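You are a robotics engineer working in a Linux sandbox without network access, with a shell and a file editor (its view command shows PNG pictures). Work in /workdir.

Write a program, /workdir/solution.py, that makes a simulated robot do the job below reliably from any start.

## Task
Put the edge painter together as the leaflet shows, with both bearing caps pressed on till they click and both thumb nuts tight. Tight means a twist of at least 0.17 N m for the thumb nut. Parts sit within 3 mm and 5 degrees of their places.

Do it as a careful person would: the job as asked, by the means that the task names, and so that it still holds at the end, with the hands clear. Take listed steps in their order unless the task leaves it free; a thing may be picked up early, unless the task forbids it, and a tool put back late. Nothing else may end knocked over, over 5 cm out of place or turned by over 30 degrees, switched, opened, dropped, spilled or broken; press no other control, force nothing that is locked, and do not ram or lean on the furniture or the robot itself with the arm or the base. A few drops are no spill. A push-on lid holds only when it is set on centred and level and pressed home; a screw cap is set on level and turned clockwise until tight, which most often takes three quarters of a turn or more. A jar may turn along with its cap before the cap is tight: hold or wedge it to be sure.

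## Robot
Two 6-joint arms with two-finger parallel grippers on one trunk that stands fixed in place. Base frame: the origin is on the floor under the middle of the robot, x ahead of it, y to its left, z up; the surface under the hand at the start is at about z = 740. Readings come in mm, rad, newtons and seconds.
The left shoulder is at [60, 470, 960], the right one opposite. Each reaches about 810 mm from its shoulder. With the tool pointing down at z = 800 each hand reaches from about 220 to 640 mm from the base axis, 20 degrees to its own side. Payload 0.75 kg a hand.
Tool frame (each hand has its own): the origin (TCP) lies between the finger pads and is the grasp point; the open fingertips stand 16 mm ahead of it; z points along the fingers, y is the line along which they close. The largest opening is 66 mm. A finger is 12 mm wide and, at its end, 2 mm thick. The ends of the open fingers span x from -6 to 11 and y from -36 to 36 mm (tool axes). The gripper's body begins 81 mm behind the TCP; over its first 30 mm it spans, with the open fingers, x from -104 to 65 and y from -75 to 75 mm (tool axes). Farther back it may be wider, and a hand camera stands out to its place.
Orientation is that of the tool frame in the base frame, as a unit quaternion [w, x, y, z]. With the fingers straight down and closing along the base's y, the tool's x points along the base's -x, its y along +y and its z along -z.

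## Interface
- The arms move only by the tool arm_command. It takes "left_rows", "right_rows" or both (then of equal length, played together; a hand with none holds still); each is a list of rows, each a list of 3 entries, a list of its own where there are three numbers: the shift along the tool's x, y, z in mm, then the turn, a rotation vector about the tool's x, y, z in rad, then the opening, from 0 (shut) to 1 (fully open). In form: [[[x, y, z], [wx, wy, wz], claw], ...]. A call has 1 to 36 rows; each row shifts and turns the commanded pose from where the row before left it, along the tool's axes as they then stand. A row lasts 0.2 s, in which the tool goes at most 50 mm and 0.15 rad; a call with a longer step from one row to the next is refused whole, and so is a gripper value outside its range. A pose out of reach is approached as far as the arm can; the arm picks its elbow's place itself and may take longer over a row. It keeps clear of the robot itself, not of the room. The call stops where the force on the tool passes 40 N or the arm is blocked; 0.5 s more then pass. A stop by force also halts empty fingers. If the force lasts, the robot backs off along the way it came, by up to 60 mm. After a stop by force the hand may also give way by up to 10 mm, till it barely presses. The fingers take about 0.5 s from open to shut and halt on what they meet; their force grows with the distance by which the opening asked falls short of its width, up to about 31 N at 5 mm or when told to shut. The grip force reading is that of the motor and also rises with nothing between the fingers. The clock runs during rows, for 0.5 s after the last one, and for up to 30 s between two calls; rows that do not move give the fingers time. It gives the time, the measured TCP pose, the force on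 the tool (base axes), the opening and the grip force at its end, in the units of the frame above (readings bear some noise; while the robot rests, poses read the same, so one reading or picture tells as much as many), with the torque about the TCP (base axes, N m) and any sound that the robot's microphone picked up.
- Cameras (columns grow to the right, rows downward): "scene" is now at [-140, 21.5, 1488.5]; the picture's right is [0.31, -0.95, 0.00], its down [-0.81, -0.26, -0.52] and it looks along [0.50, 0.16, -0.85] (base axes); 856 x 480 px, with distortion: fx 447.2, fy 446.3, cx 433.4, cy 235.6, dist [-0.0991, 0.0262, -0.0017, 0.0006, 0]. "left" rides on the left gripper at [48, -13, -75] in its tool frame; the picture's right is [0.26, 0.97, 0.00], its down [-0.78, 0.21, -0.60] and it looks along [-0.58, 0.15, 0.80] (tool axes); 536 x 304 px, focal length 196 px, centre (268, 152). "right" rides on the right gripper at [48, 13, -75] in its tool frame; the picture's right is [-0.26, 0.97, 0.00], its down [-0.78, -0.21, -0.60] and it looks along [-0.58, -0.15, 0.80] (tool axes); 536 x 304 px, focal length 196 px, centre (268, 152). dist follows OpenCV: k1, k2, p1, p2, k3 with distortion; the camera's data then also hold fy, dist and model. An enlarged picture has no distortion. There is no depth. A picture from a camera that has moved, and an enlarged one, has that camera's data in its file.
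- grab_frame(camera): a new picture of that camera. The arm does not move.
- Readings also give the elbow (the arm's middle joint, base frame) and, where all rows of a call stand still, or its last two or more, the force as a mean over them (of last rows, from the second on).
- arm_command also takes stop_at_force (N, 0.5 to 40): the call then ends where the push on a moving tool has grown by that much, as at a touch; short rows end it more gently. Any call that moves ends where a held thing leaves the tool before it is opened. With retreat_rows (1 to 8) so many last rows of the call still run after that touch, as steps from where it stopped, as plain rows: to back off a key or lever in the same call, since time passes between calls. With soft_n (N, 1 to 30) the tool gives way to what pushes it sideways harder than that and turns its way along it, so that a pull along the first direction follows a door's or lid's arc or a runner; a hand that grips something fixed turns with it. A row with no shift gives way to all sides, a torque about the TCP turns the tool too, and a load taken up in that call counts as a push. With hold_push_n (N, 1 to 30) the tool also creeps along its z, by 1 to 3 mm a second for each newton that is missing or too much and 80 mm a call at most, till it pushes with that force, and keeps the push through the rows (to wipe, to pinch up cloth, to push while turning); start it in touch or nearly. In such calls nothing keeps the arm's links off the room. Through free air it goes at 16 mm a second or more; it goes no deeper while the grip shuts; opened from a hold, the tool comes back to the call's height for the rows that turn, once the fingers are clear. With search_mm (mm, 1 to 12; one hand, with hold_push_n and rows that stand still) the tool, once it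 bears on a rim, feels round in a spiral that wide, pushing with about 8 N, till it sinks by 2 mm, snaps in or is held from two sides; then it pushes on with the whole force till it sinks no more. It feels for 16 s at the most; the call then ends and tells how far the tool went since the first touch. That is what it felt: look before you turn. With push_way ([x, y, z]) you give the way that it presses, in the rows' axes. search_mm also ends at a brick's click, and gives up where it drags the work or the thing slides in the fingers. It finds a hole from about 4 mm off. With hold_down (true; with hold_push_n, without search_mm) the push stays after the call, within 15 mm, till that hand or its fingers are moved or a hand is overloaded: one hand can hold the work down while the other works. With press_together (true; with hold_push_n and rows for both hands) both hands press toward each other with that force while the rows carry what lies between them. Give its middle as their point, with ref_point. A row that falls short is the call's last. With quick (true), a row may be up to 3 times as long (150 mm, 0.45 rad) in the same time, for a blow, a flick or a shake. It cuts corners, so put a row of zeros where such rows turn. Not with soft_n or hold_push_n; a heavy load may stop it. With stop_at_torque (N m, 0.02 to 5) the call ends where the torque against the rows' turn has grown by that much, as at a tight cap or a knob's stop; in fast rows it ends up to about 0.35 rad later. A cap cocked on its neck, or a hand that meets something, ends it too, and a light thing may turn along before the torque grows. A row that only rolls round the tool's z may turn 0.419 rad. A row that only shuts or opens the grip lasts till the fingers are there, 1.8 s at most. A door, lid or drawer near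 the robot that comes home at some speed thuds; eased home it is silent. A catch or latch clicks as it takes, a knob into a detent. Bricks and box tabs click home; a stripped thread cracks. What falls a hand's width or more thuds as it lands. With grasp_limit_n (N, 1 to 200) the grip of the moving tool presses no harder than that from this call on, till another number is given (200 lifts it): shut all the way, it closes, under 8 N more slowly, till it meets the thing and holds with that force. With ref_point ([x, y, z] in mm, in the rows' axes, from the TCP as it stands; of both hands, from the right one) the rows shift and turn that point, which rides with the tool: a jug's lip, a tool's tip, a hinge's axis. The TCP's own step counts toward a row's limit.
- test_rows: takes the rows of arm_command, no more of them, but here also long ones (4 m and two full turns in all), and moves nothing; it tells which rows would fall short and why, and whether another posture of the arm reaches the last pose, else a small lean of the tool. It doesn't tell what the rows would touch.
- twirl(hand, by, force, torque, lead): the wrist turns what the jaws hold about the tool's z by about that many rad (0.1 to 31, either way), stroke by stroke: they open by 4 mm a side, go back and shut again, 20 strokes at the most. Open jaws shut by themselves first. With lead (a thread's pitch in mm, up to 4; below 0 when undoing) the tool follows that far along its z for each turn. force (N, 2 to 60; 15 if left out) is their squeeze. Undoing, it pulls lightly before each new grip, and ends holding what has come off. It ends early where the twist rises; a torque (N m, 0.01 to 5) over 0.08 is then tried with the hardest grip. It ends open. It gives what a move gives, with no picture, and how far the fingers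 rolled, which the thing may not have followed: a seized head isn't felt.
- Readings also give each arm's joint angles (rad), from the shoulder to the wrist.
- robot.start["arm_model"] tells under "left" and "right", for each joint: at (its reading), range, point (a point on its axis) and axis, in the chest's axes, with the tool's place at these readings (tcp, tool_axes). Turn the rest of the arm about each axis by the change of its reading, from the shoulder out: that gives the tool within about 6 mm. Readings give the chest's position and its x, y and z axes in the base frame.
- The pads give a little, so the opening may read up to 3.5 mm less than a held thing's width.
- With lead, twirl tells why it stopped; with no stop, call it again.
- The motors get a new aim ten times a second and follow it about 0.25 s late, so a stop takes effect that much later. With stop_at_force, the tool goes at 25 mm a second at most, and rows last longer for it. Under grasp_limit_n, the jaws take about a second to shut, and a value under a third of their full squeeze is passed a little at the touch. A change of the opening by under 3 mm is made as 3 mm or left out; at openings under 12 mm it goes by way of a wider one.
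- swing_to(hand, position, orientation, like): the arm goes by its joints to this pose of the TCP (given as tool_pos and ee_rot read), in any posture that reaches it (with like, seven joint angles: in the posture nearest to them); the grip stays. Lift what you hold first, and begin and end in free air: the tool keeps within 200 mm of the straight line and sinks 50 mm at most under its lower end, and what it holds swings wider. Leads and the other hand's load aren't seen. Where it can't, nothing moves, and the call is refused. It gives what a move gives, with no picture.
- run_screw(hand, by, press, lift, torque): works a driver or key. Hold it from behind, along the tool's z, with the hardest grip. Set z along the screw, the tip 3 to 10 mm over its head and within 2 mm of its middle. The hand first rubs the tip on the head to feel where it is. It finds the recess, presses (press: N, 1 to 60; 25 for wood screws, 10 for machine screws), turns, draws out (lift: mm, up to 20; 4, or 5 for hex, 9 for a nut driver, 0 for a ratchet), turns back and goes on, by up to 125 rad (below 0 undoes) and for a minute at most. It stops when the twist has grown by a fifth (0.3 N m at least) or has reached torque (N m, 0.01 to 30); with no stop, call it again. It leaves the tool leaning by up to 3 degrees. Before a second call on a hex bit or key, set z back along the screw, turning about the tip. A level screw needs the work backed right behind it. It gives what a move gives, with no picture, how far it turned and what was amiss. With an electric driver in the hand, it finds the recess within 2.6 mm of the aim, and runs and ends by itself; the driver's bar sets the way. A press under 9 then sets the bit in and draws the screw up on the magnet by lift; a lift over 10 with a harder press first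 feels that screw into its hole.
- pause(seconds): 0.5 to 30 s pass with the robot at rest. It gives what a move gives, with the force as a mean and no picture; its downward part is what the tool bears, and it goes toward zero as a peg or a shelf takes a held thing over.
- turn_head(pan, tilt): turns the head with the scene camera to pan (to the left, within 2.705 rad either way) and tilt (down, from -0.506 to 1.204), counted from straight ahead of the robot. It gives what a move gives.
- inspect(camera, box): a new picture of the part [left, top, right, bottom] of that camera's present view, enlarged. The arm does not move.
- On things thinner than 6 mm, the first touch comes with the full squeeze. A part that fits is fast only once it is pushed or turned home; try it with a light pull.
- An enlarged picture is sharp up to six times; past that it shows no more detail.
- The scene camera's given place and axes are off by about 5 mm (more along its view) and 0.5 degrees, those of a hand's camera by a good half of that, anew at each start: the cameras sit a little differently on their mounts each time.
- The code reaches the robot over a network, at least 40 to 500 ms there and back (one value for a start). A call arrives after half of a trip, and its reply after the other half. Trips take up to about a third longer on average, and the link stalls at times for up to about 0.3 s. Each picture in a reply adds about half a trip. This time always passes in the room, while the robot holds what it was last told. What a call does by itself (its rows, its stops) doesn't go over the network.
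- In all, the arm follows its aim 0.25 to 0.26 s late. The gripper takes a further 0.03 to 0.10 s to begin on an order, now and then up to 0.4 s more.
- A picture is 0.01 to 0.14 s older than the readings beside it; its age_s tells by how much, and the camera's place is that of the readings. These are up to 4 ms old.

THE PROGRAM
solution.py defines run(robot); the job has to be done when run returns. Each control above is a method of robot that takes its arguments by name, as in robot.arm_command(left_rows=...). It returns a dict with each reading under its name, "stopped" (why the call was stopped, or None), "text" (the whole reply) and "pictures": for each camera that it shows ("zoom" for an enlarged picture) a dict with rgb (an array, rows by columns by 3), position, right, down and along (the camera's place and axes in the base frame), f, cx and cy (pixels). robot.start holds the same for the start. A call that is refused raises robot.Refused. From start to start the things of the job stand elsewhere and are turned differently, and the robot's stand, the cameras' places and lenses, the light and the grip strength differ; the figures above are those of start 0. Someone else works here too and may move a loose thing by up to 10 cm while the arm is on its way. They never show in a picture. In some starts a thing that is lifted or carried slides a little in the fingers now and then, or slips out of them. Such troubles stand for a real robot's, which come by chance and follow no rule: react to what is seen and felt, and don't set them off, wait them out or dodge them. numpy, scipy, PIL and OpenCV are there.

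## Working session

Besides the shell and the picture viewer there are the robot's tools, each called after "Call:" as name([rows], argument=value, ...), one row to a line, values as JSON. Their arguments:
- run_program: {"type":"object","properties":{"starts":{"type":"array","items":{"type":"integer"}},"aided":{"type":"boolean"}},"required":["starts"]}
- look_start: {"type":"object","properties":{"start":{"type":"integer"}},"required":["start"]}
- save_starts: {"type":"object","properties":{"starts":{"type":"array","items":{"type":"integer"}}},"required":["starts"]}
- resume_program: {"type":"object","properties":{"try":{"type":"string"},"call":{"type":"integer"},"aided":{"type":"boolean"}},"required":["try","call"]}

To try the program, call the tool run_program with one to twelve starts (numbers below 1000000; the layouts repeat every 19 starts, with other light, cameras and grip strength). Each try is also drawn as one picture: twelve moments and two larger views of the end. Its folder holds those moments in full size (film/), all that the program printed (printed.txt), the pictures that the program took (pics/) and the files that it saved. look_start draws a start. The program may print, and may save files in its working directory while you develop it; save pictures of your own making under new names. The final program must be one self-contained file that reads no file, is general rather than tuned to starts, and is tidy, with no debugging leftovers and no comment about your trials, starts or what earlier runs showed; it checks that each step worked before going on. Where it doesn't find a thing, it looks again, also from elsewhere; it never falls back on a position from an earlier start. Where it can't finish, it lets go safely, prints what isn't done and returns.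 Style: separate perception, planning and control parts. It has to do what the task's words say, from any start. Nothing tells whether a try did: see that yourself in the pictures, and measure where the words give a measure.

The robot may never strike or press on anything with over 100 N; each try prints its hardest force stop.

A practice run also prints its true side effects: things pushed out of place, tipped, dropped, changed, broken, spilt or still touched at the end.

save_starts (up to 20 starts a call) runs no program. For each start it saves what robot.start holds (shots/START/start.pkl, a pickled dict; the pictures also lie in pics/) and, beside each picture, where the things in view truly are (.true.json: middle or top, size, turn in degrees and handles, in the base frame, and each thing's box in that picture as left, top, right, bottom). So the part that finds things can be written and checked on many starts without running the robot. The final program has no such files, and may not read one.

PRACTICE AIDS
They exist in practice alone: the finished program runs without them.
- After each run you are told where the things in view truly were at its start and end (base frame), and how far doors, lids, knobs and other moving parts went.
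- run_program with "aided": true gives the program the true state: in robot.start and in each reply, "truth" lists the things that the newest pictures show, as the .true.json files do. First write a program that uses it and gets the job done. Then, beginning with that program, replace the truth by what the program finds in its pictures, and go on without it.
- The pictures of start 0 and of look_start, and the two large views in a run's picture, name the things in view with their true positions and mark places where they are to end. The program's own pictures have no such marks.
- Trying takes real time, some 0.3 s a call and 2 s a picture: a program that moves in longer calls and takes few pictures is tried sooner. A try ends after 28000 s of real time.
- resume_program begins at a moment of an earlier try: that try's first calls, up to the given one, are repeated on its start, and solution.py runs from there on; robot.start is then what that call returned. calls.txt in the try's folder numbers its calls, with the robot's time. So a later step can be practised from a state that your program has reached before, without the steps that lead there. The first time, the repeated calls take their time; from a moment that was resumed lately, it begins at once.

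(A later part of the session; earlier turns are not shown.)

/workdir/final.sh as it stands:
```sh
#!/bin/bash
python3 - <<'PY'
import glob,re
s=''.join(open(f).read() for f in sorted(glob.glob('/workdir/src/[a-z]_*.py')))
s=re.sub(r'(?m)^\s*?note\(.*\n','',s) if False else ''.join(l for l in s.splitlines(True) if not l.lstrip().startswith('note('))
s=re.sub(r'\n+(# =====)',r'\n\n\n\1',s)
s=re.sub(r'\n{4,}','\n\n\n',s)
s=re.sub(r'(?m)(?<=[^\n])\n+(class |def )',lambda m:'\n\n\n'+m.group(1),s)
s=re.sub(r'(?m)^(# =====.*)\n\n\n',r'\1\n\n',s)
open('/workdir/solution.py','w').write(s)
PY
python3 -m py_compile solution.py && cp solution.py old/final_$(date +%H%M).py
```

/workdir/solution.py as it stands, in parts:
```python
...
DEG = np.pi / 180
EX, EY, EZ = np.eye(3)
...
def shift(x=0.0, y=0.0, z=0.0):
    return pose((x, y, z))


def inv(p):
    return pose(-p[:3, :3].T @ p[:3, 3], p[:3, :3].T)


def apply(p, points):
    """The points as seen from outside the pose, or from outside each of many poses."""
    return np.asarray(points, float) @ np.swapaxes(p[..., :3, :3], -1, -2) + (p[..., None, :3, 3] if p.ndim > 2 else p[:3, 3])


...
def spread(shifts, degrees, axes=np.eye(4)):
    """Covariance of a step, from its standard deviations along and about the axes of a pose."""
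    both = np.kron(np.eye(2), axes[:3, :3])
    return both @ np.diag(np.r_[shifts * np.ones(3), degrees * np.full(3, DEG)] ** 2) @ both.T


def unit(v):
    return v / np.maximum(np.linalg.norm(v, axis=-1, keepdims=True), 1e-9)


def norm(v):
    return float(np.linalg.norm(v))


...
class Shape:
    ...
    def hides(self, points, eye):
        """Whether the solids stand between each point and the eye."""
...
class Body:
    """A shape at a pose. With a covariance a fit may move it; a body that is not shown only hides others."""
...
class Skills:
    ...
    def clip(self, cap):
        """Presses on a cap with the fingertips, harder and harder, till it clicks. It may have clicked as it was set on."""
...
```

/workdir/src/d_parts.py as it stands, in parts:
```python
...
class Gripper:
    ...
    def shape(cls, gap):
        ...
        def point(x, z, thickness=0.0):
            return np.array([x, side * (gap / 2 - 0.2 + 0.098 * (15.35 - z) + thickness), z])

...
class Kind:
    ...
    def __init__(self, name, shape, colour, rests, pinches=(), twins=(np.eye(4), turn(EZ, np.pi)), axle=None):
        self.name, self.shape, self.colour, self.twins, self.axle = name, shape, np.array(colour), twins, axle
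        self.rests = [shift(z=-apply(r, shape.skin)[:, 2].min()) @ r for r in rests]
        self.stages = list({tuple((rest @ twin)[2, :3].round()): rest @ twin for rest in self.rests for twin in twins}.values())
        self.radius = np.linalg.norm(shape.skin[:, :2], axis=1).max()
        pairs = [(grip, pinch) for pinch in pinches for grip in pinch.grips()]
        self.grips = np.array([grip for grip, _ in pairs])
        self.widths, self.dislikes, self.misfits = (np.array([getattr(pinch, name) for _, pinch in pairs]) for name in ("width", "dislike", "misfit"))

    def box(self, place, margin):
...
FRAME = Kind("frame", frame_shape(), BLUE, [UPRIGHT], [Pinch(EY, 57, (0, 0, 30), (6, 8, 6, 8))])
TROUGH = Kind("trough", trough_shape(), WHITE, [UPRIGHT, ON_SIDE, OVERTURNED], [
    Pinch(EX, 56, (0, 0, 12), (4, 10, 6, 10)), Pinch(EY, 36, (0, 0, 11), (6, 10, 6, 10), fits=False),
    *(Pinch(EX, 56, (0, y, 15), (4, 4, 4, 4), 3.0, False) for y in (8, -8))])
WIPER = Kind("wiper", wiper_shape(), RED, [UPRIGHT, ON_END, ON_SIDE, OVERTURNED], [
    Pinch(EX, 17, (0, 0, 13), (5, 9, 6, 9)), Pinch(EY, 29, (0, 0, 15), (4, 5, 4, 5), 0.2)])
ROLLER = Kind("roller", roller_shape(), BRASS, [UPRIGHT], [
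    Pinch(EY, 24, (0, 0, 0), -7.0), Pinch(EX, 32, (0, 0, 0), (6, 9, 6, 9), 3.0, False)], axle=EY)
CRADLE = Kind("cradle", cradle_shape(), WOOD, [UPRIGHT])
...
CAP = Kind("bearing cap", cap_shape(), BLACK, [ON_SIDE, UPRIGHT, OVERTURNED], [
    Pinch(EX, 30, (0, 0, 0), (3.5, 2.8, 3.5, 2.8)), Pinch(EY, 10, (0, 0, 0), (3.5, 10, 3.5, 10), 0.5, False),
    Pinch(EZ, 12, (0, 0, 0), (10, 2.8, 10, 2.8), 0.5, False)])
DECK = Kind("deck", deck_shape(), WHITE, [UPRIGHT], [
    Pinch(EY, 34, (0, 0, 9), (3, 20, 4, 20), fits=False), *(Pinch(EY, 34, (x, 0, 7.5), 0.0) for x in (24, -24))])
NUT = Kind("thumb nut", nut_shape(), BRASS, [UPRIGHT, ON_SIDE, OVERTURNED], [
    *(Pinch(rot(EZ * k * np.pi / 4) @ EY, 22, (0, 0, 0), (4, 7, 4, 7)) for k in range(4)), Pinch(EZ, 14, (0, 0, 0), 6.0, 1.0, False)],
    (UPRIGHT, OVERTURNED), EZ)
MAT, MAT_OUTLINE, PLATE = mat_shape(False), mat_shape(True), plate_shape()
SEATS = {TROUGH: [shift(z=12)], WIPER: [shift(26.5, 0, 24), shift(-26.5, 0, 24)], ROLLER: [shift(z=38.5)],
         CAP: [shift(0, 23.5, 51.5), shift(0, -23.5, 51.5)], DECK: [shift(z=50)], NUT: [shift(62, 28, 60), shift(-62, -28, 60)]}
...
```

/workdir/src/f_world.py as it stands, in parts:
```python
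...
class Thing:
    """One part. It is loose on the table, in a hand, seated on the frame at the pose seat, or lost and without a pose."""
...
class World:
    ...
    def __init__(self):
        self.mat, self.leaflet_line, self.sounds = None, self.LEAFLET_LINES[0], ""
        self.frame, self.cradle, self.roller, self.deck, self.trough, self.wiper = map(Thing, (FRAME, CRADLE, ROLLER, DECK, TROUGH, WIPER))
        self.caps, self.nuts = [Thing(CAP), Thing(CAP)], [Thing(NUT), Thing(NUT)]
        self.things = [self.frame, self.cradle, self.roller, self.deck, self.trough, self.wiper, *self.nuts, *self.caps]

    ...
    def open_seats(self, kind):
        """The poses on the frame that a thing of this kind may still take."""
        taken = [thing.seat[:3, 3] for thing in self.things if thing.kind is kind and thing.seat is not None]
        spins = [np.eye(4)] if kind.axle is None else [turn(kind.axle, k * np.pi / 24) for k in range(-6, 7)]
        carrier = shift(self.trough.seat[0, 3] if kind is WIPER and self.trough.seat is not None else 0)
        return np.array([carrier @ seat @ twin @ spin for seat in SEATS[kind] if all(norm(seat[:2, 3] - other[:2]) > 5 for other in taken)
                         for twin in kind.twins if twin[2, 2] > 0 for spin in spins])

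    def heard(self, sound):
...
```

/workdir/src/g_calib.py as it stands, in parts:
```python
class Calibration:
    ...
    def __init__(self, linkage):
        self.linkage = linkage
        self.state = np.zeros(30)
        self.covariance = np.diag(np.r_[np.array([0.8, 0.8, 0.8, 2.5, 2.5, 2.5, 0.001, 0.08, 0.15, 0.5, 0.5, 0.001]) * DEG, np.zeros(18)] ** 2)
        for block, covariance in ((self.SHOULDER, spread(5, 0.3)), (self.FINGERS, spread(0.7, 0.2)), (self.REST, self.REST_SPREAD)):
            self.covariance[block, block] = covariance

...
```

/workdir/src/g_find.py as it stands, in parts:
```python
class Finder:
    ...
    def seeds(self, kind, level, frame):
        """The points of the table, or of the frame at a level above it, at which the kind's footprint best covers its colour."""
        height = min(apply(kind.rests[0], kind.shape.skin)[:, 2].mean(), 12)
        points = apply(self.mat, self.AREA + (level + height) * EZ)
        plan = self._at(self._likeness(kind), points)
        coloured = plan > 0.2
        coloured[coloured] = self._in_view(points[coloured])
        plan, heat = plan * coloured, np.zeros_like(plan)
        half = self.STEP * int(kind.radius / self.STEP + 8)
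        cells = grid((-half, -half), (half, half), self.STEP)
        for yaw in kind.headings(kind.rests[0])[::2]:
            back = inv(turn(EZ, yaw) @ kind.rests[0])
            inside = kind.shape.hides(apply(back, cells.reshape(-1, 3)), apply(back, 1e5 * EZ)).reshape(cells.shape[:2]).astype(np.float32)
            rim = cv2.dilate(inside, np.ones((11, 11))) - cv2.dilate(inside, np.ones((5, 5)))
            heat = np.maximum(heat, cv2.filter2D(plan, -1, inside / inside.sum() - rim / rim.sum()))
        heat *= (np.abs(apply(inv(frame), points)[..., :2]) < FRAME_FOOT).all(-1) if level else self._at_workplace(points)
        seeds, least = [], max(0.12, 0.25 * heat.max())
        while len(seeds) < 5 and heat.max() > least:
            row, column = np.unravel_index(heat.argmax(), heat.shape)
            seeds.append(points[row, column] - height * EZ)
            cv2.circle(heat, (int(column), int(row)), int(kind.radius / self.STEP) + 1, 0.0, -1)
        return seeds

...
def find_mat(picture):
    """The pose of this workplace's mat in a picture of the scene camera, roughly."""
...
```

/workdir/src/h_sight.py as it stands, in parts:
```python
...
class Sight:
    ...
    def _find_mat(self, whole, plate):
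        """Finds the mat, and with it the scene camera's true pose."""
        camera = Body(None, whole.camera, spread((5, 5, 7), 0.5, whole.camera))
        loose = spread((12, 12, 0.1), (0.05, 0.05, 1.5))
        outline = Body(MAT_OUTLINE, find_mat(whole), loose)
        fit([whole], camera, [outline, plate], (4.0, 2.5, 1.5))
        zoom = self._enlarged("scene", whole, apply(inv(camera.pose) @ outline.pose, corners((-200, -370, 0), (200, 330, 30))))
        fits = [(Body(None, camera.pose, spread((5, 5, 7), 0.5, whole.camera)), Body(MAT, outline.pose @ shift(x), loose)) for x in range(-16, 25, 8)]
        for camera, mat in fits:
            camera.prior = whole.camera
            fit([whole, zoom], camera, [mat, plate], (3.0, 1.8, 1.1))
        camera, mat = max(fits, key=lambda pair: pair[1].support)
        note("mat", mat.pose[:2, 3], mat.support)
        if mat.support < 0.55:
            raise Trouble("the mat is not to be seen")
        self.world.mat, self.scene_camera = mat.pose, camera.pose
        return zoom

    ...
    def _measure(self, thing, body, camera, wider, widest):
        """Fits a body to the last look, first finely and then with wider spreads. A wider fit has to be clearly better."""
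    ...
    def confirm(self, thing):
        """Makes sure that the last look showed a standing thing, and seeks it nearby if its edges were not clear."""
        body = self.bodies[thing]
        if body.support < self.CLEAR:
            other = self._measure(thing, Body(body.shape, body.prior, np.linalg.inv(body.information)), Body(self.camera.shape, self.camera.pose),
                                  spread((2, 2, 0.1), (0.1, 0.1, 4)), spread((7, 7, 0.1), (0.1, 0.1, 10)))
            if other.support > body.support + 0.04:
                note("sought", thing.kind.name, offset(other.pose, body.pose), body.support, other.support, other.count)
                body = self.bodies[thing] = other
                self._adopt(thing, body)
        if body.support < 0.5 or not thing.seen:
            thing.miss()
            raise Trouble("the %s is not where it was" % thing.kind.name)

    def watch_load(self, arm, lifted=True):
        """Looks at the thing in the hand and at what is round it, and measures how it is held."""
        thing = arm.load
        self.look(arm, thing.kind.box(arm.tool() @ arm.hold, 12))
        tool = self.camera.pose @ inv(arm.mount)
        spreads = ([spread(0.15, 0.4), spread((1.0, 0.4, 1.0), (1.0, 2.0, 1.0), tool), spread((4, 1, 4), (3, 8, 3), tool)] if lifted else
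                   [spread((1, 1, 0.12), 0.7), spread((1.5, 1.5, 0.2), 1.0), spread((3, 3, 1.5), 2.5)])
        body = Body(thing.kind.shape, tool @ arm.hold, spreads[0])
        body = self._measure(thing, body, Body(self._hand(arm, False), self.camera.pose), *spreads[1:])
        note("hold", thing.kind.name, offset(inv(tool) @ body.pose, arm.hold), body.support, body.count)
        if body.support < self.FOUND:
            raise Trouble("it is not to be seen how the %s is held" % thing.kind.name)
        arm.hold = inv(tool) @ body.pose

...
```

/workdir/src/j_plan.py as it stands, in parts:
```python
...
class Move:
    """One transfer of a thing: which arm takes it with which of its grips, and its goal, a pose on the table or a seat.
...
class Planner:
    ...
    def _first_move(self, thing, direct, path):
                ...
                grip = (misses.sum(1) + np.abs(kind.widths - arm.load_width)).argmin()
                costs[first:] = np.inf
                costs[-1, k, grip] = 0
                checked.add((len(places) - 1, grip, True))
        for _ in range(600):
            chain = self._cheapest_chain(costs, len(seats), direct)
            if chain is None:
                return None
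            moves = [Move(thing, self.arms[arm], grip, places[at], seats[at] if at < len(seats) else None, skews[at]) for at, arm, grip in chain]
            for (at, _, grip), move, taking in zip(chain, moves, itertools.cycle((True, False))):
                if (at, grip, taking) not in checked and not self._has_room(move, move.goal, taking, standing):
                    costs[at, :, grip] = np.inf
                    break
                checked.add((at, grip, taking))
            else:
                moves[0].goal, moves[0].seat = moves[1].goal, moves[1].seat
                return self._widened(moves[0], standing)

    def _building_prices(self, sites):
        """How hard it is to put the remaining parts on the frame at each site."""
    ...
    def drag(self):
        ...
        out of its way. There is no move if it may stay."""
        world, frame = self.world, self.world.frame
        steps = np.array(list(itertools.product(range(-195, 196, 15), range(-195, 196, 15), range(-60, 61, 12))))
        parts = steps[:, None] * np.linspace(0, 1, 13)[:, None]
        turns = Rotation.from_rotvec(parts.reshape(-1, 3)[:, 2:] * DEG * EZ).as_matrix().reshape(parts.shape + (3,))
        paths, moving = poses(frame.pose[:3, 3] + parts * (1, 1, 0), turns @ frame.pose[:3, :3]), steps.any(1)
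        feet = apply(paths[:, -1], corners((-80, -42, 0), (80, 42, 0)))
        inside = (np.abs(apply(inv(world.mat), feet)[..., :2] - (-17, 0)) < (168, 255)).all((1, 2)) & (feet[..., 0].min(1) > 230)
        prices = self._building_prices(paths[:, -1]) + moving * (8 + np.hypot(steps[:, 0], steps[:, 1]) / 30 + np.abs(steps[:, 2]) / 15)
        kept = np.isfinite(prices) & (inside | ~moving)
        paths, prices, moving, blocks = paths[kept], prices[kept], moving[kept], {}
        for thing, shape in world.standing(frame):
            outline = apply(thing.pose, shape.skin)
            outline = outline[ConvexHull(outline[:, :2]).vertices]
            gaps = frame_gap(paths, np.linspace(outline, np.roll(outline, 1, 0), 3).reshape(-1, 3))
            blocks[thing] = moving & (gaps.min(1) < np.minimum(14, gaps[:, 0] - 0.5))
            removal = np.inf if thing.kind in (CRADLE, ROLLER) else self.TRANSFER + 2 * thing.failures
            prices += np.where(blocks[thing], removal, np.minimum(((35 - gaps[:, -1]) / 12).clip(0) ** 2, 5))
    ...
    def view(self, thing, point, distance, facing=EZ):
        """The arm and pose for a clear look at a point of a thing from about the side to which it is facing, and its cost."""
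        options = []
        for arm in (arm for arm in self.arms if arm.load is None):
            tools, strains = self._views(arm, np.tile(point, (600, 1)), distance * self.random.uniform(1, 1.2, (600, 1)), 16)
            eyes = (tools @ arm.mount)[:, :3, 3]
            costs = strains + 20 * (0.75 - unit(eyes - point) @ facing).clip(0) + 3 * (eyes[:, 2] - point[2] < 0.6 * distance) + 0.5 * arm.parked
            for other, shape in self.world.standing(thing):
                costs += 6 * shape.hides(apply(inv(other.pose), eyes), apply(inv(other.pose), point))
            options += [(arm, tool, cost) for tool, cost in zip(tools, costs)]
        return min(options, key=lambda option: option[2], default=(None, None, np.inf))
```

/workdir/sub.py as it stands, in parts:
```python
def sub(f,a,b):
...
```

```bash
cd /workdir && python3 - <<'EOF'
from sub import *
sub('d_parts.py','''        self.widths, self.dislikes, self.misfits = (np.array([getattr(pinch, name) for _, pinch in pairs]) for name in ("width", "dislike", "misfit"))
''','''        figures = np.array([(pinch.width, pinch.dislike, pinch.misfit) for _, pinch in pairs], float)
        self.widths, self.dislikes, self.misfits = figures.reshape(-1, 3).T
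''')
sub('f_world.py','''        self.frame, self.cradle, self.roller, self.deck, self.trough, self.wiper = map(Thing, (FRAME, CRADLE, ROLLER, DECK, TROUGH, WIPER))
''','''        self.frame, self.cradle, self.roller = Thing(FRAME), Thing(CRADLE), Thing(ROLLER)
        self.deck, self.trough, self.wiper = Thing(DECK), Thing(TROUGH), Thing(WIPER)
''')
sub('f_world.py','''        return np.array([carrier @ seat @ twin @ spin for seat in SEATS[kind] if all(norm(seat[:2, 3] - other[:2]) > 5 for other in taken)
                         for twin in kind.twins if twin[2, 2] > 0 for spin in spins])
''','''        seats = [seat for seat in SEATS[kind] if all(norm(seat[:2, 3] - other[:2]) > 5 for other in taken)]
        return np.array([carrier @ seat @ twin @ spin for seat in seats for twin in kind.twins if twin[2, 2] > 0 for spin in spins])
''')
sub('g_calib.py','''        self.covariance = np.diag(np.r_[np.array([0.8, 0.8, 0.8, 2.5, 2.5, 2.5, 0.001, 0.08, 0.15, 0.5, 0.5, 0.001]) * DEG, np.zeros(18)] ** 2)
''','''        offsets, bending = np.array([[0.8, 0.8, 0.8, 2.5, 2.5, 2.5], [0.001, 0.08, 0.15, 0.5, 0.5, 0.001]]) * DEG
        self.covariance = np.diag(np.r_[offsets, bending, np.zeros(18)] ** 2)
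''')
sub('g_find.py','''            inside = kind.shape.hides(apply(back, cells.reshape(-1, 3)), apply(back, 1e5 * EZ)).reshape(cells.shape[:2]).astype(np.float32)
''','''            inside = kind.shape.hides(apply(back, cells.reshape(-1, 3)), apply(back, 1e5 * EZ))
            inside = inside.reshape(cells.shape[:2]).astype(np.float32)
''')
sub('h_sight.py','''        fits = [(Body(None, camera.pose, spread((5, 5, 7), 0.5, whole.camera)), Body(MAT, outline.pose @ shift(x), loose)) for x in range(-16, 25, 8)]
''','''        fits = [(Body(None, camera.pose, mounting), Body(MAT, outline.pose @ shift(x), loose)) for x in range(-16, 25, 8)]
''')
sub('h_sight.py','''        camera = Body(None, whole.camera, spread((5, 5, 7), 0.5, whole.camera))
        loose = spread((12, 12, 0.1), (0.05, 0.05, 1.5))
        outline = Body(MAT_OUTLINE, find_mat(whole), loose)
''','''        mounting, loose = spread((5, 5, 7), 0.5, whole.camera), spread((12, 12, 0.1), (0.05, 0.05, 1.5))
        camera, outline = Body(None, whole.camera, mounting), Body(MAT_OUTLINE, find_mat(whole), loose)
''')
sub('h_sight.py','''            other = self._measure(thing, Body(body.shape, body.prior, np.linalg.inv(body.information)), Body(self.camera.shape, self.camera.pose),
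                                  spread((2, 2, 0.1), (0.1, 0.1, 4)), spread((7, 7, 0.1), (0.1, 0.1, 10)))
''','''            again = Body(body.shape, body.prior, np.linalg.inv(body.information))
            other = self._measure(thing, again, Body(self.camera.shape, self.camera.pose),
                                  spread((2, 2, 0.1), (0.1, 0.1, 4)), spread((7, 7, 0.1), (0.1, 0.1, 10)))
''')
sub('h_sight.py','''        spreads = ([spread(0.15, 0.4), spread((1.0, 0.4, 1.0), (1.0, 2.0, 1.0), tool), spread((4, 1, 4), (3, 8, 3), tool)] if lifted else
                   [spread((1, 1, 0.12), 0.7), spread((1.5, 1.5, 0.2), 1.0), spread((3, 3, 1.5), 2.5)])
''','''        if lifted:
            spreads = spread(0.15, 0.4), spread((1.0, 0.4, 1.0), (1.0, 2.0, 1.0), tool), spread((4, 1, 4), (3, 8, 3), tool)
        else:
            spreads = spread((1, 1, 0.12), 0.7), spread((1.5, 1.5, 0.2), 1.0), spread((3, 3, 1.5), 2.5)
''')
sub('j_plan.py','''            moves = [Move(thing, self.arms[arm], grip, places[at], seats[at] if at < len(seats) else None, skews[at]) for at, arm, grip in chain]
''','''            moves = [Move(thing, self.arms[arm], grip, places[at], seats[at] if at < len(seats) else None, skews[at])
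                     for at, arm, grip in chain]
''')
sub('j_plan.py','''        prices = self._building_prices(paths[:, -1]) + moving * (8 + np.hypot(steps[:, 0], steps[:, 1]) / 30 + np.abs(steps[:, 2]) / 15)
''','''        effort = 8 + np.hypot(steps[:, 0], steps[:, 1]) / 30 + np.abs(steps[:, 2]) / 15
        prices = self._building_prices(paths[:, -1]) + moving * effort
''')
sub('j_plan.py','''            costs = strains + 20 * (0.75 - unit(eyes - point) @ facing).clip(0) + 3 * (eyes[:, 2] - point[2] < 0.6 * distance) + 0.5 * arm.parked
''','''            askance, low = (0.75 - unit(eyes - point) @ facing).clip(0), eyes[:, 2] - point[2] < 0.6 * distance
            costs = strains + 20 * askance + 3 * low + 0.5 * arm.parked
''')
EOF
./final.sh; python3 lint.py; python3 -c "
import solution as s; print(s.CAP.widths[:3], s.CAP.misfits[-3:], s.CRADLE.widths, s.NUT.dislikes[-2:])"
```

```text
never read: {'run': [2217]}
undefined: set()
lines 2225 longest 134 over 140: 0
[(2130, 'print("Trouble:", trouble)'), (2222, 'print("Giving up:", trouble)'), (2225, 'print("Not done: " + ", ".join(missing) if missing else "The edge painter is put together.")')]
[30. 30. 30.] [inf inf inf] [] [1. 1.]
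```

Call:
run_program(starts=[114,115,116,117,118,119,120,121,122,123,124,125], aided=false)

```text
start 114: the program ran to its end; ended at 2158 s after 1022 calls; force stops 0; side effects: none; picture: runs/042_start114/film.png
truly, at the start (base frame, mm): edge painter frame middle [414.0, 89.0, 772.0], turned -171.0 degrees; paint trough middle [440.0, 307.0, 751.0], turned 124.0 degrees; paint roller middle [354.0, 273.0, 764.0], turned -74.0 degrees; paint wiper middle [287.0, 116.0, 751.0], turned 105.0 degrees; guide deck middle [456.0, -90.0, 748.0], turned -3.0 degrees; bearing cap middle [444.0, -234.0, 745.0], turned 29.0 degrees; bearing cap middle [236.0, 118.0, 745.0], turned -75.0 degrees; thumb nut middle [507.0, -7.0, 747.0], turned -14.0 degrees; thumb nut middle [347.0, -186.0, 747.0], turned -154.0 degrees; roller cradle middle [354.0, 272.0, 754.0], turned -74.0 degrees; oval turn lock middle [395.0, 395.0, 749.0], turned -90.0 degrees; knurled handle nut middle [320.0, 410.0, 748.0], turned -90.0 degrees; knurled handle nut middle [265.0, 410.0, 748.0], turned -90.0 degrees; name card frame middle [480.0, 400.0, 744.0], turned -90.0 degrees; rivet cap middle [320.0, 471.0, 745.0], turned -90.0 degrees; strap keeper middle [385.0, 475.0, 744.0], turned -90.0 degrees
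truly, at the end (base frame, mm): edge painter frame middle [414.0, 90.0, 772.0], turned -171.0 degrees; paint trough middle [410.0, 89.0, 766.0], turned -171.0 degrees; paint roller middle [414.0, 89.0, 781.0], turned -171.0 degrees; paint wiper middle [437.0, 94.0, 775.0], turned -171.0 degrees; guide deck middle [456.0, -90.0, 748.0], turned -3.0 degrees; bearing cap middle [444.0, -234.0, 745.0], turned 29.0 degrees; bearing cap middle [236.0, 118.0, 745.0], turned -75.0 degrees; thumb nut middle [507.0, -7.0, 747.0], turned -14.0 degrees; thumb nut middle [347.0, -186.0, 747.0], turned -154.0 degrees; rivet cap middle [320.0, 471.0, 745.0], turned -90.0 degrees; rivet cap middle [320.0, 523.0, 745.0], turned -90.0 degrees; knurled handle nut middle [320.0, 410.0, 748.0], turned -90.0 degrees; strap keeper middle [385.0, 475.0, 744.0], turned -90.0 degrees; rivet cap middle [265.0, 471.0, 745.0], turned -90.0 degrees; long divider middle [336.0, -590.0, 762.0], turned -90.0 degrees; rivet cap middle [265.0, 523.0, 745.0], turned -90.0 degrees
Trouble: the wiper slipped out of the fingers
Trouble: the roller does not sit in its place
Trouble: there is no way to move the roller
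Trouble: there is no way to move the roller
Trouble: the roller is not where it was
Trouble: the roller is nowhere to be seen
Trouble: the roller is nowhere to be seen
Trouble: the roller is nowhere to be seen
Trouble: the fingers missed the roller
Trouble: the fingers missed the roller
Trouble: the roller is nowhere to be seen
Trouble: the roller is not where it was
Trouble: the roller is nowhere to be seen
Trouble: the roller is nowhere to be seen
Trouble: the roller is not where it was
Trouble: the roller is not where it was
Trouble: the roller is nowhere to be seen
Trouble: the roller is nowhere to be seen
Trouble: the roller is nowhere to be seen
Trouble: the roller is nowhere to be seen
Trouble: the roller is nowhere to be seen
Giving up: too much went wrong with the roller
Not done: roller, bearing cap, bearing cap, deck, thumb nut, thumb nut

start 115: the program ran to its end; ended at 1235 s after 782 calls; force stops 0; side effects: none; picture: runs/042_start115/film.png
truly, at the start (base frame, mm): edge painter frame middle [400.0, 95.0, 772.0], turned 173.0 degrees; paint trough middle [498.0, 245.0, 751.0], turned 34.0 degrees; paint roller middle [402.0, 231.0, 764.0], turned -66.0 degrees; paint wiper middle [227.0, 136.0, 751.0], turned -139.0 degrees; guide deck middle [427.0, -96.0, 748.0], turned 54.0 degrees; bearing cap middle [495.0, 179.0, 745.0], turned -14.0 degrees; bearing cap middle [413.0, 336.0, 745.0], turned -74.0 degrees; thumb nut middle [296.0, 241.0, 747.0], turned -138.0 degrees; thumb nut middle [246.0, -114.0, 747.0], turned 77.0 degrees; roller cradle middle [402.0, 231.0, 754.0], turned -66.0 degrees; oval turn lock middle [395.0, 445.0, 749.0], turned -90.0 degrees; name card frame middle [480.0, 450.0, 744.0],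 turned -90.0 degrees; knurled handle nut middle [320.0, 460.0, 748.0], turned -90.0 degrees; strap keeper middle [385.0, 525.0, 744.0], turned -90.0 degrees; knurled handle nut middle [265.0, 460.0, 748.0], turned -90.0 degrees; ring tab middle [497.0, 539.0, 758.0], turned 0.0 degrees
truly, at the end (base frame, mm): edge painter frame middle [397.0, 93.0, 772.0], turned 173.0 degrees; paint trough middle [397.0, 93.0, 763.0], turned 173.0 degrees; paint roller middle [397.0, 93.0, 779.0], turned -8.0 degrees; paint wiper middle [371.0, 97.0, 775.0], turned -7.0 degrees; guide deck middle [397.0, 92.0, 798.0], turned -7.0 degrees; bearing cap middle [400.0, 116.0, 792.0], turned 172.0 degrees; bearing cap middle [394.0, 69.0, 792.0], turned 172.0 degrees; thumb nut middle [332.0, 73.0, 800.0], turned -24.0 degrees; thumb nut middle [463.0, 113.0, 800.0], turned 178.0 degrees; long divider middle [336.0, -540.0, 762.0], turned -90.0 degrees; short divider middle [304.0, -540.0, 762.0], turned -90.0 degrees; short divider middle [272.0, -540.0, 762.0], turned -90.0 degrees; knurled handle nut middle [320.0, 460.0, 748.0], turned -90.0 degrees; knurled handle nut middle [265.0, 460.0, 748.0], turned -90.0 degrees; rivet cap middle [320.0, 521.0, 745.0], turned -90.0 degrees; short divider middle [240.0, -540.0, 762.0], turned -90.0 degrees
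The edge painter is put together.

start 116: the program ran to its end; ended at 1214 s after 803 calls; force stops 0; side effects: none; picture: runs/042_start116/film.png
truly, at the start (base frame, mm): edge painter frame middle [452.0, 70.0, 772.0], turned -166.0 degrees; paint trough middle [615.0, 10.0, 751.0], turned 76.0 degrees; paint roller middle [481.0, 184.0, 764.0], turned -108.0 degrees; paint wiper middle [388.0, -25.0, 751.0], turned 41.0 degrees; guide deck middle [538.0, -220.0, 748.0], turned 74.0 degrees; bearing cap middle [648.0, 116.0, 745.0], turned -170.0 degrees; bearing cap middle [495.0, -51.0, 745.0], turned 68.0 degrees; thumb nut middle [428.0, -109.0, 747.0], turned -104.0 degrees; thumb nut middle [445.0, -182.0, 747.0], turned -18.0 degrees; rolled handle middle [350.0, 720.0, 765.0], turned -90.0 degrees; case lid middle [490.0, -400.0, 767.0], turned 0.0 degrees; rivet cap middle [365.0, 525.0, 745.0], turned -90.0 degrees; rivet cap middle [420.0, 525.0, 745.0], turned -90.0 degrees; satchel flap middle [540.0, 720.0, 753.0], turned -90.0 degrees; rivet cap middle [365.0, 473.0, 745.0], turned -90.0 degrees; rivet cap middle [420.0, 473.0, 745.0], turned -90.0 degrees
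truly, at the end (base frame, mm): edge painter frame middle [400.0, 86.0, 772.0], turned -178.0 degrees; paint trough middle [400.0, 86.0, 763.0], turned 2.0 degrees; paint roller middle [400.0, 86.0, 779.0], turned -178.0 degrees; guide deck middle [399.0, 85.0, 798.0], turned 1.0 degrees; bearing cap middle [401.0, 62.0, 792.0], turned -178.0 degrees; bearing cap middle [399.0, 109.0, 792.0], turned -178.0 degrees; thumb nut middle [461.0, 115.0, 800.0], turned -128.0 degrees; thumb nut middle [339.0, 56.0, 800.0], turned -38.0 degrees; rivet cap middle [365.0, 473.0, 745.0], turned -90.0 degrees; rivet cap middle [365.0, 525.0, 745.0], turned -90.0 degrees; rivet cap middle [365.0, 421.0, 745.0], turned -90.0 degrees; rivet cap middle [420.0, 473.0, 745.0], turned -90.0 degrees; rivet cap middle [420.0, 525.0, 745.0], turned -90.0 degrees; rivet cap middle [420.0, 421.0, 745.0], turned -90.0 degrees; knurled handle nut middle [365.0, 360.0, 748.0], turned -90.0 degrees; case lid middle [490.0, -400.0, 767.0], turned 0.0 degrees
The edge painter is put together.

start 117: the program ran to its end; ended at 990 s after 737 calls; force stops 0; side effects: none; picture: runs/042_start117/film.png
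truly, at the start (base frame, mm): edge painter frame middle [418.0, 94.0, 772.0], turned -165.0 degrees; paint trough middle [498.0, 235.0, 751.0], turned 116.0 degrees; paint roller middle [284.0, 235.0, 764.0], turned -89.0 degrees; paint wiper middle [269.0, -97.0, 751.0], turned -131.0 degrees; guide deck middle [432.0, -176.0, 748.0], turned 70.0 degrees; bearing cap middle [287.0, 91.0, 745.0], turned 80.0 degrees; bearing cap middle [342.0, -210.0, 745.0], turned 84.0 degrees; thumb nut middle [456.0, -53.0, 747.0], turned -125.0 degrees; thumb nut middle [323.0, -73.0, 747.0], turned -2.0 degrees; roller cradle middle [284.0, 235.0, 754.0], turned -89.0 degrees; case lid middle [390.0, -350.0, 767.0], turned 0.0 degrees; oval turn lock middle [395.0, 395.0, 749.0], turned -90.0 degrees; knurled handle nut middle [320.0, 410.0, 748.0], turned -90.0 degrees; edge painter leaflet middle [682.0, 53.0, 873.0], turned -100.0 degrees; knurled handle nut middle [265.0, 410.0, 748.0], turned -90.0 degrees; name card frame middle [480.0, 400.0, 744.0], turned -90.0 degrees
truly, at the end (base frame, mm): edge painter frame middle [429.0, 82.0, 772.0], turned -167.0 degrees; paint roller middle [428.0, 82.0, 779.0], turned -167.0 degrees; paint wiper middle [402.0, 76.0, 775.0], turned -168.0 degrees; guide deck middle [429.0, 82.0, 798.0], turned 13.0 degrees; bearing cap middle [434.0, 59.0, 793.0], turned 13.0 degrees; bearing cap middle [423.0, 105.0, 792.0], turned -167.0 degrees; thumb nut middle [375.0, 41.0, 800.0], turned -157.0 degrees; thumb nut middle [483.0, 123.0, 800.0], turned -19.0 degrees; rivet cap middle [320.0, 471.0, 745.0], turned -90.0 degrees; knurled handle nut middle [320.0, 410.0, 748.0], turned -90.0 degrees; strap keeper middle [385.0,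 475.0, 744.0], turned -90.0 degrees; rivet cap middle [320.0, 523.0, 745.0], turned -90.0 degrees; rivet cap middle [265.0, 471.0, 745.0], turned -90.0 degrees; short divider middle [304.0, -590.0, 762.0], turned -90.0 degrees; long divider middle [336.0, -590.0, 762.0], turned -90.0 degrees; knurled handle nut middle [265.0, 410.0, 748.0], turned -90.0 degrees
Trouble: the bearing cap slipped out of the fingers
The edge painter is put together.

start 118: the program ran to its end; ended at 1080 s after 766 calls; force stops 0; side effects: none; picture: runs/042_start118/film.png
truly, at the start (base frame, mm): edge painter frame middle [360.0, -153.0, 772.0], turned 175.0 degrees; paint trough middle [458.0, -35.0, 751.0], turned -133.0 degrees; paint roller middle [294.0, 78.0, 764.0], turned -66.0 degrees; paint wiper middle [335.0, -252.0, 751.0], turned -17.0 degrees; guide deck middle [514.0, -294.0, 748.0], turned 85.0 degrees; bearing cap middle [224.0, -65.0, 745.0], turned -116.0 degrees; bearing cap middle [411.0, 59.0, 745.0], turned 17.0 degrees; thumb nut middle [526.0, -165.0, 747.0], turned 116.0 degrees; thumb nut middle [485.0, 61.0, 747.0], turned 37.0 degrees; roller cradle middle [294.0, 77.0, 754.0], turned -66.0 degrees; oval turn lock middle [395.0, 245.0, 749.0], turned -90.0 degrees; knurled handle nut middle [320.0, 260.0, 748.0], turned -90.0 degrees; knurled handle nut middle [265.0, 260.0, 748.0], turned -90.0 degrees; case lid middle [390.0, -500.0, 767.0], turned 0.0 degrees; name card frame middle [480.0, 250.0, 744.0], turned -90.0 degrees; rivet cap middle [320.0, 321.0, 745.0], turned -90.0 degrees
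truly, at the end (base frame, mm): edge painter frame middle [354.0, -158.0, 772.0], turned 168.0 degrees; paint trough middle [354.0, -158.0, 763.0], turned -12.0 degrees; paint roller middle [354.0, -158.0, 779.0], turned -12.0 degrees; guide deck middle [353.0, -158.0, 798.0], turned 168.0 degrees; bearing cap middle [359.0, -135.0, 792.0], turned -12.0 degrees; bearing cap middle [349.0, -181.0, 793.0], turned -12.0 degrees; thumb nut middle [420.0, -143.0, 800.0], turned -156.0 degrees; thumb nut middle [287.0, -173.0, 800.0], turned 151.0 degrees; case lid middle [390.0, -500.0, 767.0], turned 0.0 degrees; rivet cap middle [320.0, 425.0, 745.0], turned -90.0 degrees; rivet cap middle [265.0, 425.0, 745.0], turned -90.0 degrees; strap keeper middle [385.0, 405.0, 744.0], turned -90.0 degrees; rivet cap middle [320.0, 373.0, 745.0], turned -90.0 degrees; rolled handle middle [250.0, 620.0, 765.0], turned -90.0 degrees; rivet cap middle [265.0, 373.0, 745.0], turned -90.0 degrees; rivet cap middle [320.0, 321.0, 745.0], turned -90.0 degrees
Trouble: the bearing cap is not where it was
The edge painter is put together.

start 119: the program ran to its end; ended at 1052 s after 748 calls; force stops 0; side effects: none; picture: runs/042_start119/film.png
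truly, at the start (base frame, mm): edge painter frame middle [420.0, 11.0, 772.0], turned -170.0 degrees; paint trough middle [315.0, 189.0, 751.0], turned -17.0 degrees; paint roller middle [445.0, 188.0, 764.0], turned -104.0 degrees; paint wiper middle [540.0, 154.0, 751.0], turned 135.0 degrees; guide deck middle [394.0, -147.0, 748.0], turned -152.0 degrees; bearing cap middle [247.0, 142.0, 745.0], turned -113.0 degrees; bearing cap middle [548.0, -71.0, 745.0], turned -169.0 degrees; thumb nut middle [374.0, 95.0, 747.0], turned -84.0 degrees; thumb nut middle [259.0, 58.0, 747.0], turned 8.0 degrees; roller cradle middle [444.0, 187.0, 754.0], turned -104.0 degrees; case lid middle [390.0, -400.0, 767.0], turned 0.0 degrees; knurled handle nut middle [265.0, 360.0, 748.0], turned -90.0 degrees; knurled handle nut middle [320.0, 360.0, 748.0], turned -90.0 degrees; oval turn lock middle [395.0, 345.0, 749.0], turned -90.0 degrees; rivet cap middle [265.0, 421.0, 745.0], turned -90.0 degrees; rivet cap middle [320.0, 421.0, 745.0], turned -90.0 degrees
truly, at the end (base frame, mm): edge painter frame middle [355.0, -2.0, 772.0], turned -168.0 degrees; paint trough middle [355.0, -2.0, 763.0], turned -167.0 degrees; paint roller middle [355.0, -2.0, 779.0], turned 12.0 degrees; guide deck middle [355.0, -2.0, 798.0], turned 12.0 degrees; bearing cap middle [350.0, 21.0, 792.0], turned -168.0 degrees; bearing cap middle [359.0, -25.0, 792.0], turned -168.0 degrees; thumb nut middle [300.0, -42.0, 800.0], turned -108.0 degrees; thumb nut middle [409.0, 39.0, 800.0], turned 29.0 degrees; case lid middle [390.0, -400.0, 767.0], turned 0.0 degrees; rivet cap middle [320.0, 473.0, 745.0], turned -90.0 degrees; rivet cap middle [320.0, 421.0, 745.0], turned -90.0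 degrees; strap keeper middle [385.0, 505.0, 744.0], turned -90.0 degrees; rivet cap middle [320.0, 525.0, 745.0], turned -90.0 degrees; strap keeper middle [385.0, 425.0, 744.0], turned -90.0 degrees; rivet cap middle [265.0, 473.0, 745.0], turned -90.0 degrees; rivet cap middle [265.0, 421.0, 745.0], turned -90.0 degrees
The edge painter is put together.

start 120: the program ran to its end; ended at 1331 s after 737 calls; force stops 0; side effects: none; picture: runs/042_start120/film.png
truly, at the start (base frame, mm): edge painter frame middle [433.0, 16.0, 772.0], turned 91.0 degrees; paint trough middle [544.0, 237.0, 751.0], turned -132.0 degrees; paint roller middle [407.0, 181.0, 764.0], turned -98.0 degrees; paint wiper middle [514.0, 166.0, 751.0], turned 123.0 degrees; guide deck middle [360.0, -209.0, 748.0], turned 105.0 degrees; bearing cap middle [261.0, -119.0, 745.0], turned -143.0 degrees; bearing cap middle [546.0, -6.0, 745.0], turned -11.0 degrees; thumb nut middle [478.0, -128.0, 747.0], turned 90.0 degrees; thumb nut middle [226.0, -43.0, 747.0], turned 121.0 degrees; roller cradle middle [407.0, 181.0, 754.0], turned -98.0 degrees; knurled handle nut middle [320.0, 360.0, 748.0], turned -90.0 degrees; oval turn lock middle [395.0, 345.0, 749.0], turned -90.0 degrees; knurled handle nut middle [265.0, 360.0, 748.0], turned -90.0 degrees; case lid middle [390.0, -400.0, 767.0], turned 0.0 degrees; name card frame middle [480.0, 350.0, 744.0], turned -90.0 degrees; edge painter leaflet middle [700.0, -82.0, 873.0], turned -97.0 degrees
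truly, at the end (base frame, mm): edge painter frame middle [331.0, 11.0, 772.0], turned 91.0 degrees; paint trough middle [330.0, 11.0, 763.0], turned -89.0 degrees; paint roller middle [331.0, 11.0, 779.0], turned -88.0 degrees; paint wiper middle [329.0, 38.0, 775.0], turned 92.0 degrees; guide deck middle [330.0, 11.0, 798.0], turned 91.0 degrees; bearing cap middle [307.0, 10.0, 792.0], turned 91.0 degrees; bearing cap middle [354.0, 11.0, 792.0], turned 91.0 degrees; thumb nut middle [360.0, -51.0, 800.0], turned 123.0 degrees; thumb nut middle [301.0, 72.0, 800.0], turned 145.0 degrees; case lid middle [390.0, -400.0, 767.0], turned 0.0 degrees; rivet cap middle [320.0, 473.0, 745.0], turned -90.0 degrees; rivet cap middle [320.0, 421.0, 745.0], turned -90.0 degrees; rivet cap middle [320.0, 525.0, 745.0], turned -90.0 degrees; strap keeper middle [385.0, 505.0, 744.0], turned -90.0 degrees; rivet cap middle [265.0, 473.0, 745.0], turned -90.0 degrees; strap keeper middle [385.0, 425.0, 744.0], turned -90.0 degrees
The edge painter is put together.

start 121: the program ran to its end; ended at 1264 s after 757 calls; force stops 0; side effects: none; picture: runs/042_start121/film.png
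truly, at the start (base frame, mm): edge painter frame middle [379.0, 19.0, 772.0], turned 56.0 degrees; paint trough middle [407.0, 226.0, 751.0], turned 134.0 degrees; paint roller middle [295.0, 156.0, 764.0], turned -85.0 degrees; paint wiper middle [489.0, 166.0, 751.0], turned -18.0 degrees; guide deck middle [440.0, -233.0, 748.0], turned 102.0 degrees; bearing cap middle [527.0, -47.0, 745.0], turned 76.0 degrees; bearing cap middle [490.0, -95.0, 745.0], turned -155.0 degrees; thumb nut middle [355.0, -293.0, 747.0], turned 134.0 degrees; thumb nut middle [289.0, -124.0, 747.0], turned -167.0 degrees; case lid middle [390.0, -400.0, 767.0], turned 0.0 degrees; roller cradle middle [295.0, 155.0, 754.0], turned -85.0 degrees; edge painter leaflet middle [712.0, 22.0, 873.0], turned -87.0 degrees; knurled handle nut middle [265.0, 360.0, 748.0], turned -90.0 degrees; knurled handle nut middle [320.0, 360.0, 748.0], turned -90.0 degrees; oval turn lock middle [395.0, 345.0, 749.0], turned -90.0 degrees
truly, at the end (base frame, mm): edge painter frame middle [348.0, 15.0, 772.0], turned 51.0 degrees; paint trough middle [348.0, 15.0, 763.0], turned 51.0 degrees; paint roller middle [348.0, 15.0, 779.0], turned 50.0 degrees; guide deck middle [348.0, 15.0, 798.0], turned 51.0 degrees; bearing cap middle [366.0, 0.0, 792.0], turned 51.0 degrees; bearing cap middle [330.0, 30.0, 792.0], turned 51.0 degrees; thumb nut middle [330.0, -51.0, 800.0], turned 116.0 degrees; thumb nut middle [365.0, 80.0, 800.0], turned -122.0 degrees; case lid middle [390.0, -400.0, 767.0], turned 0.0 degrees; rivet cap middle [320.0, 473.0, 745.0], turned -90.0 degrees; rivet cap middle [320.0, 421.0, 745.0], turned -90.0 degrees; rivet cap middle [320.0, 525.0, 745.0], turned -90.0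 degrees; strap keeper middle [385.0, 505.0, 744.0], turned -90.0 degrees; rivet cap middle [265.0, 473.0, 745.0], turned -90.0 degrees; strap keeper middle [385.0, 425.0, 744.0], turned -90.0 degrees; rivet cap middle [265.0, 421.0, 745.0], turned -90.0 degrees
The edge painter is put together.

start 122: the program ran to its end; ended at 1080 s after 778 calls; force stops 0; side effects: none; picture: runs/042_start122/film.png
truly, at the start (base frame, mm): edge painter frame middle [405.0, 63.0, 772.0], turned -91.0 degrees; paint trough middle [509.0, -13.0, 751.0], turned -63.0 degrees; paint roller middle [288.0, 198.0, 764.0], turned -83.0 degrees; paint wiper middle [294.0, 82.0, 751.0], turned -66.0 degrees; guide deck middle [454.0, -170.0, 748.0], turned -60.0 degrees; bearing cap middle [390.0, 252.0, 745.0], turned -116.0 degrees; bearing cap middle [499.0, 230.0, 745.0], turned -40.0 degrees; thumb nut middle [232.0, 31.0, 747.0], turned 162.0 degrees; thumb nut middle [236.0, -206.0, 747.0], turned 51.0 degrees; roller cradle middle [288.0, 197.0, 754.0], turned -83.0 degrees; oval turn lock middle [395.0, 395.0, 749.0], turned -90.0 degrees; knurled handle nut middle [320.0, 410.0, 748.0], turned -90.0 degrees; case lid middle [390.0, -350.0, 767.0], turned 0.0 degrees; name card frame middle [480.0, 400.0, 744.0], turned -90.0 degrees; knurled handle nut middle [265.0, 410.0, 748.0], turned -90.0 degrees; edge painter leaflet middle [684.0, 82.0, 873.0], turned -88.0 degrees
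truly, at the end (base frame, mm): edge painter frame middle [385.0, 57.0, 772.0], turned -106.0 degrees; paint trough middle [385.0, 58.0, 763.0], turned 74.0 degrees; paint roller middle [385.0, 57.0, 779.0], turned 74.0 degrees; paint wiper middle [393.0, 83.0, 775.0], turned -107.0 degrees; guide deck middle [385.0, 57.0, 798.0], turned -106.0 degrees; bearing cap middle [363.0, 64.0, 793.0], turned -107.0 degrees; bearing cap middle [408.0, 51.0, 792.0], turned 74.0 degrees; thumb nut middle [376.0, 125.0, 800.0], turned -101.0 degrees; thumb nut middle [395.0, -10.0, 800.0], turned 115.0 degrees; rivet cap middle [320.0, 471.0, 745.0], turned -90.0 degrees; rivet cap middle [320.0, 523.0, 745.0], turned -90.0 degrees; knurled handle nut middle [320.0, 410.0, 748.0], turned -90.0 degrees; strap keeper middle [385.0, 475.0, 744.0], turned -90.0 degrees; rivet cap middle [265.0, 471.0, 745.0], turned -90.0 degrees; rivet cap middle [265.0, 523.0, 745.0], turned -90.0 degrees; knurled handle nut middle [265.0, 410.0, 748.0], turned -90.0 degrees
The edge painter is put together.

start 123: the program ran to its end; ended at 1077 s after 826 calls; force stops 0; side effects: none; picture: runs/042_start123/film.png
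truly, at the start (base frame, mm): edge painter frame middle [530.0, 20.0, 772.0], turned -90.0 degrees; paint trough middle [611.0, 77.0, 751.0], turned -88.0 degrees; paint roller middle [560.0, 167.0, 764.0], turned -61.0 degrees; paint wiper middle [630.0, -89.0, 751.0], turned 17.0 degrees; guide deck middle [490.0, -169.0, 748.0], turned 96.0 degrees; bearing cap middle [343.0, -108.0, 745.0], turned 18.0 degrees; bearing cap middle [335.0, -200.0, 745.0], turned 106.0 degrees; thumb nut middle [354.0, -1.0, 747.0], turned 53.0 degrees; thumb nut middle [427.0, 73.0, 747.0], turned -30.0 degrees; roller cradle middle [560.0, 167.0, 754.0], turned -61.0 degrees; knurled handle nut middle [365.0, 360.0, 748.0], turned -90.0 degrees; knurled handle nut middle [420.0, 360.0, 748.0], turned -90.0 degrees; oval turn lock middle [495.0, 345.0, 749.0], turned -90.0 degrees; rivet cap middle [365.0, 421.0, 745.0], turned -90.0 degrees; rivet cap middle [420.0, 421.0, 745.0], turned -90.0 degrees; case lid middle [490.0, -400.0, 767.0], turned 0.0 degrees
truly, at the end (base frame, mm): edge painter frame middle [434.0, 87.0, 772.0], turned -143.0 degrees; paint trough middle [434.0, 87.0, 763.0], turned -144.0 degrees; paint roller middle [434.0, 87.0, 779.0], turned -144.0 degrees; paint wiper middle [413.0, 72.0, 775.0], turned -143.0 degrees; guide deck middle [435.0, 87.0, 798.0], turned 37.0 degrees; bearing cap middle [448.0, 68.0, 793.0], turned -144.0 degrees; bearing cap middle [420.0, 106.0, 792.0], turned -144.0 degrees; thumb nut middle [401.0, 28.0, 800.0], turned 11.0 degrees; thumb nut middle [467.0, 146.0, 800.0], turned -66.0 degrees; rivet cap middle [365.0, 473.0, 745.0], turned -90.0 degrees; rivet cap middle [365.0, 421.0, 745.0], turned -90.0 degrees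; rivet cap middle [365.0, 525.0, 745.0], turned -90.0 degrees; rivet cap middle [420.0, 473.0, 745.0], turned -90.0 degrees; rivet cap middle [420.0, 421.0, 745.0], turned -90.0 degrees; knurled handle nut middle [365.0, 360.0, 748.0], turned -90.0 degrees; rivet cap middle [420.0, 525.0, 745.0], turned -90.0 degrees
The edge painter is put together.

start 124: the program ran to its end; ended at 1145 s after 873 calls; force stops 0; side effects: none; picture: runs/042_start124/film.png
truly, at the start (base frame, mm): edge painter frame middle [515.0, 9.0, 772.0], turned 16.0 degrees; paint trough middle [443.0, 175.0, 751.0], turned -28.0 degrees; paint roller middle [289.0, 130.0, 764.0], turned -98.0 degrees; paint wiper middle [312.0, -109.0, 751.0], turned 130.0 degrees; guide deck middle [477.0, -131.0, 748.0], turned -15.0 degrees; bearing cap middle [331.0, 55.0, 745.0], turned -32.0 degrees; bearing cap middle [282.0, -189.0, 745.0], turned -32.0 degrees; thumb nut middle [504.0, -243.0, 747.0], turned 131.0 degrees; thumb nut middle [373.0, -34.0, 747.0], turned -72.0 degrees; roller cradle middle [289.0, 130.0, 754.0], turned -98.0 degrees; case lid middle [440.0, -400.0, 767.0], turned 0.0 degrees; knurled handle nut middle [315.0, 360.0, 748.0], turned -90.0 degrees; knurled handle nut middle [370.0, 360.0, 748.0], turned -90.0 degrees; oval turn lock middle [445.0, 345.0, 749.0], turned -90.0 degrees
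truly, at the end (base frame, mm): edge painter frame middle [358.0, -8.0, 772.0], turned 5.0 degrees; paint trough middle [358.0, -8.0, 763.0], turned -175.0 degrees; paint roller middle [358.0, -8.0, 779.0], turned -175.0 degrees; paint wiper middle [332.0, -11.0, 775.0], turned 5.0 degrees; guide deck middle [358.0, -8.0, 798.0], turned 5.0 degrees; bearing cap middle [355.0, 16.0, 792.0], turned -175.0 degrees; bearing cap middle [360.0, -31.0, 792.0], turned -175.0 degrees; thumb nut middle [417.0, 26.0, 800.0], turned 105.0 degrees; thumb nut middle [298.0, -41.0, 800.0], turned -108.0 degrees; rivet cap middle [315.0, 473.0, 745.0], turned -90.0 degrees; rivet cap middle [370.0, 473.0, 745.0], turned -90.0 degrees; rivet cap middle [315.0, 421.0, 745.0], turned -90.0 degrees; rivet cap middle [370.0, 421.0, 745.0], turned -90.0 degrees; rivet cap middle [315.0, 525.0, 745.0], turned -90.0 degrees; rivet cap middle [370.0, 525.0, 745.0], turned -90.0 degrees; case lid middle [440.0, -400.0, 767.0], turned 0.0 degrees
Trouble: the trough is not where it was
Trouble: the bearing cap slipped out of the fingers
Trouble: the thumb nut is not on its stud
The edge painter is put together.

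start 125: the program ran to its end; ended at 1194 s after 817 calls; force stops 0; side effects: none; picture: runs/042_start125/film.png
truly, at the start (base frame, mm): edge painter frame middle [549.0, 158.0, 772.0], turned -81.0 degrees; paint trough middle [573.0, 302.0, 751.0], turned 65.0 degrees; paint roller middle [432.0, 162.0, 764.0], turned -96.0 degrees; paint wiper middle [559.0, 25.0, 751.0], turned 176.0 degrees; guide deck middle [401.0, -48.0, 748.0], turned 4.0 degrees; bearing cap middle [415.0, 84.0, 745.0], turned -115.0 degrees; bearing cap middle [334.0, 251.0, 745.0], turned -141.0 degrees; thumb nut middle [493.0, -177.0, 747.0], turned -160.0 degrees; thumb nut middle [333.0, -130.0, 747.0], turned 44.0 degrees; roller cradle middle [432.0, 162.0, 754.0], turned -96.0 degrees; knurled handle nut middle [370.0, 410.0, 748.0], turned -90.0 degrees; knurled handle nut middle [315.0, 410.0, 748.0], turned -90.0 degrees; oval turn lock middle [445.0, 395.0, 749.0], turned -90.0 degrees; rivet cap middle [370.0, 471.0, 745.0], turned -90.0 degrees; rivet cap middle [315.0, 471.0, 745.0], turned -90.0 degrees; name card frame middle [530.0, 400.0, 744.0], turned -90.0 degrees
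truly, at the end (base frame, mm): edge painter frame middle [507.0, 241.0, 772.0], turned -26.0 degrees; paint trough middle [507.0, 242.0, 763.0], turned 154.0 degrees; paint roller middle [507.0, 242.0, 779.0], turned -26.0 degrees; guide deck middle [506.0, 242.0, 798.0], turned -26.0 degrees; bearing cap middle [497.0, 220.0, 793.0], turned 154.0 degrees; bearing cap middle [517.0, 263.0, 792.0], turned 154.0 degrees; thumb nut middle [575.0, 240.0, 800.0], turned -54.0 degrees; thumb nut middle [439.0, 243.0, 800.0], turned 133.0 degrees; rivet cap middle [315.0, 471.0, 745.0], turned -90.0 degrees; rivet cap middle [370.0, 471.0, 745.0], turned -90.0 degrees; knurled handle nut middle [315.0, 410.0, 748.0], turned -90.0 degrees; rivet cap middle [315.0, 523.0, 745.0], turned -90.0 degrees; knurled handle nut middle [370.0, 410.0, 748.0], turned -90.0 degrees; rivet cap middle [370.0, 523.0, 745.0], turned -90.0 degrees; short divider middle [322.0, -590.0, 762.0], turned -90.0 degrees; short divider middle [354.0, -590.0, 762.0], turned -90.0 degrees
Trouble: the deck slipped out of the fingers
The edge painter is put together.
```

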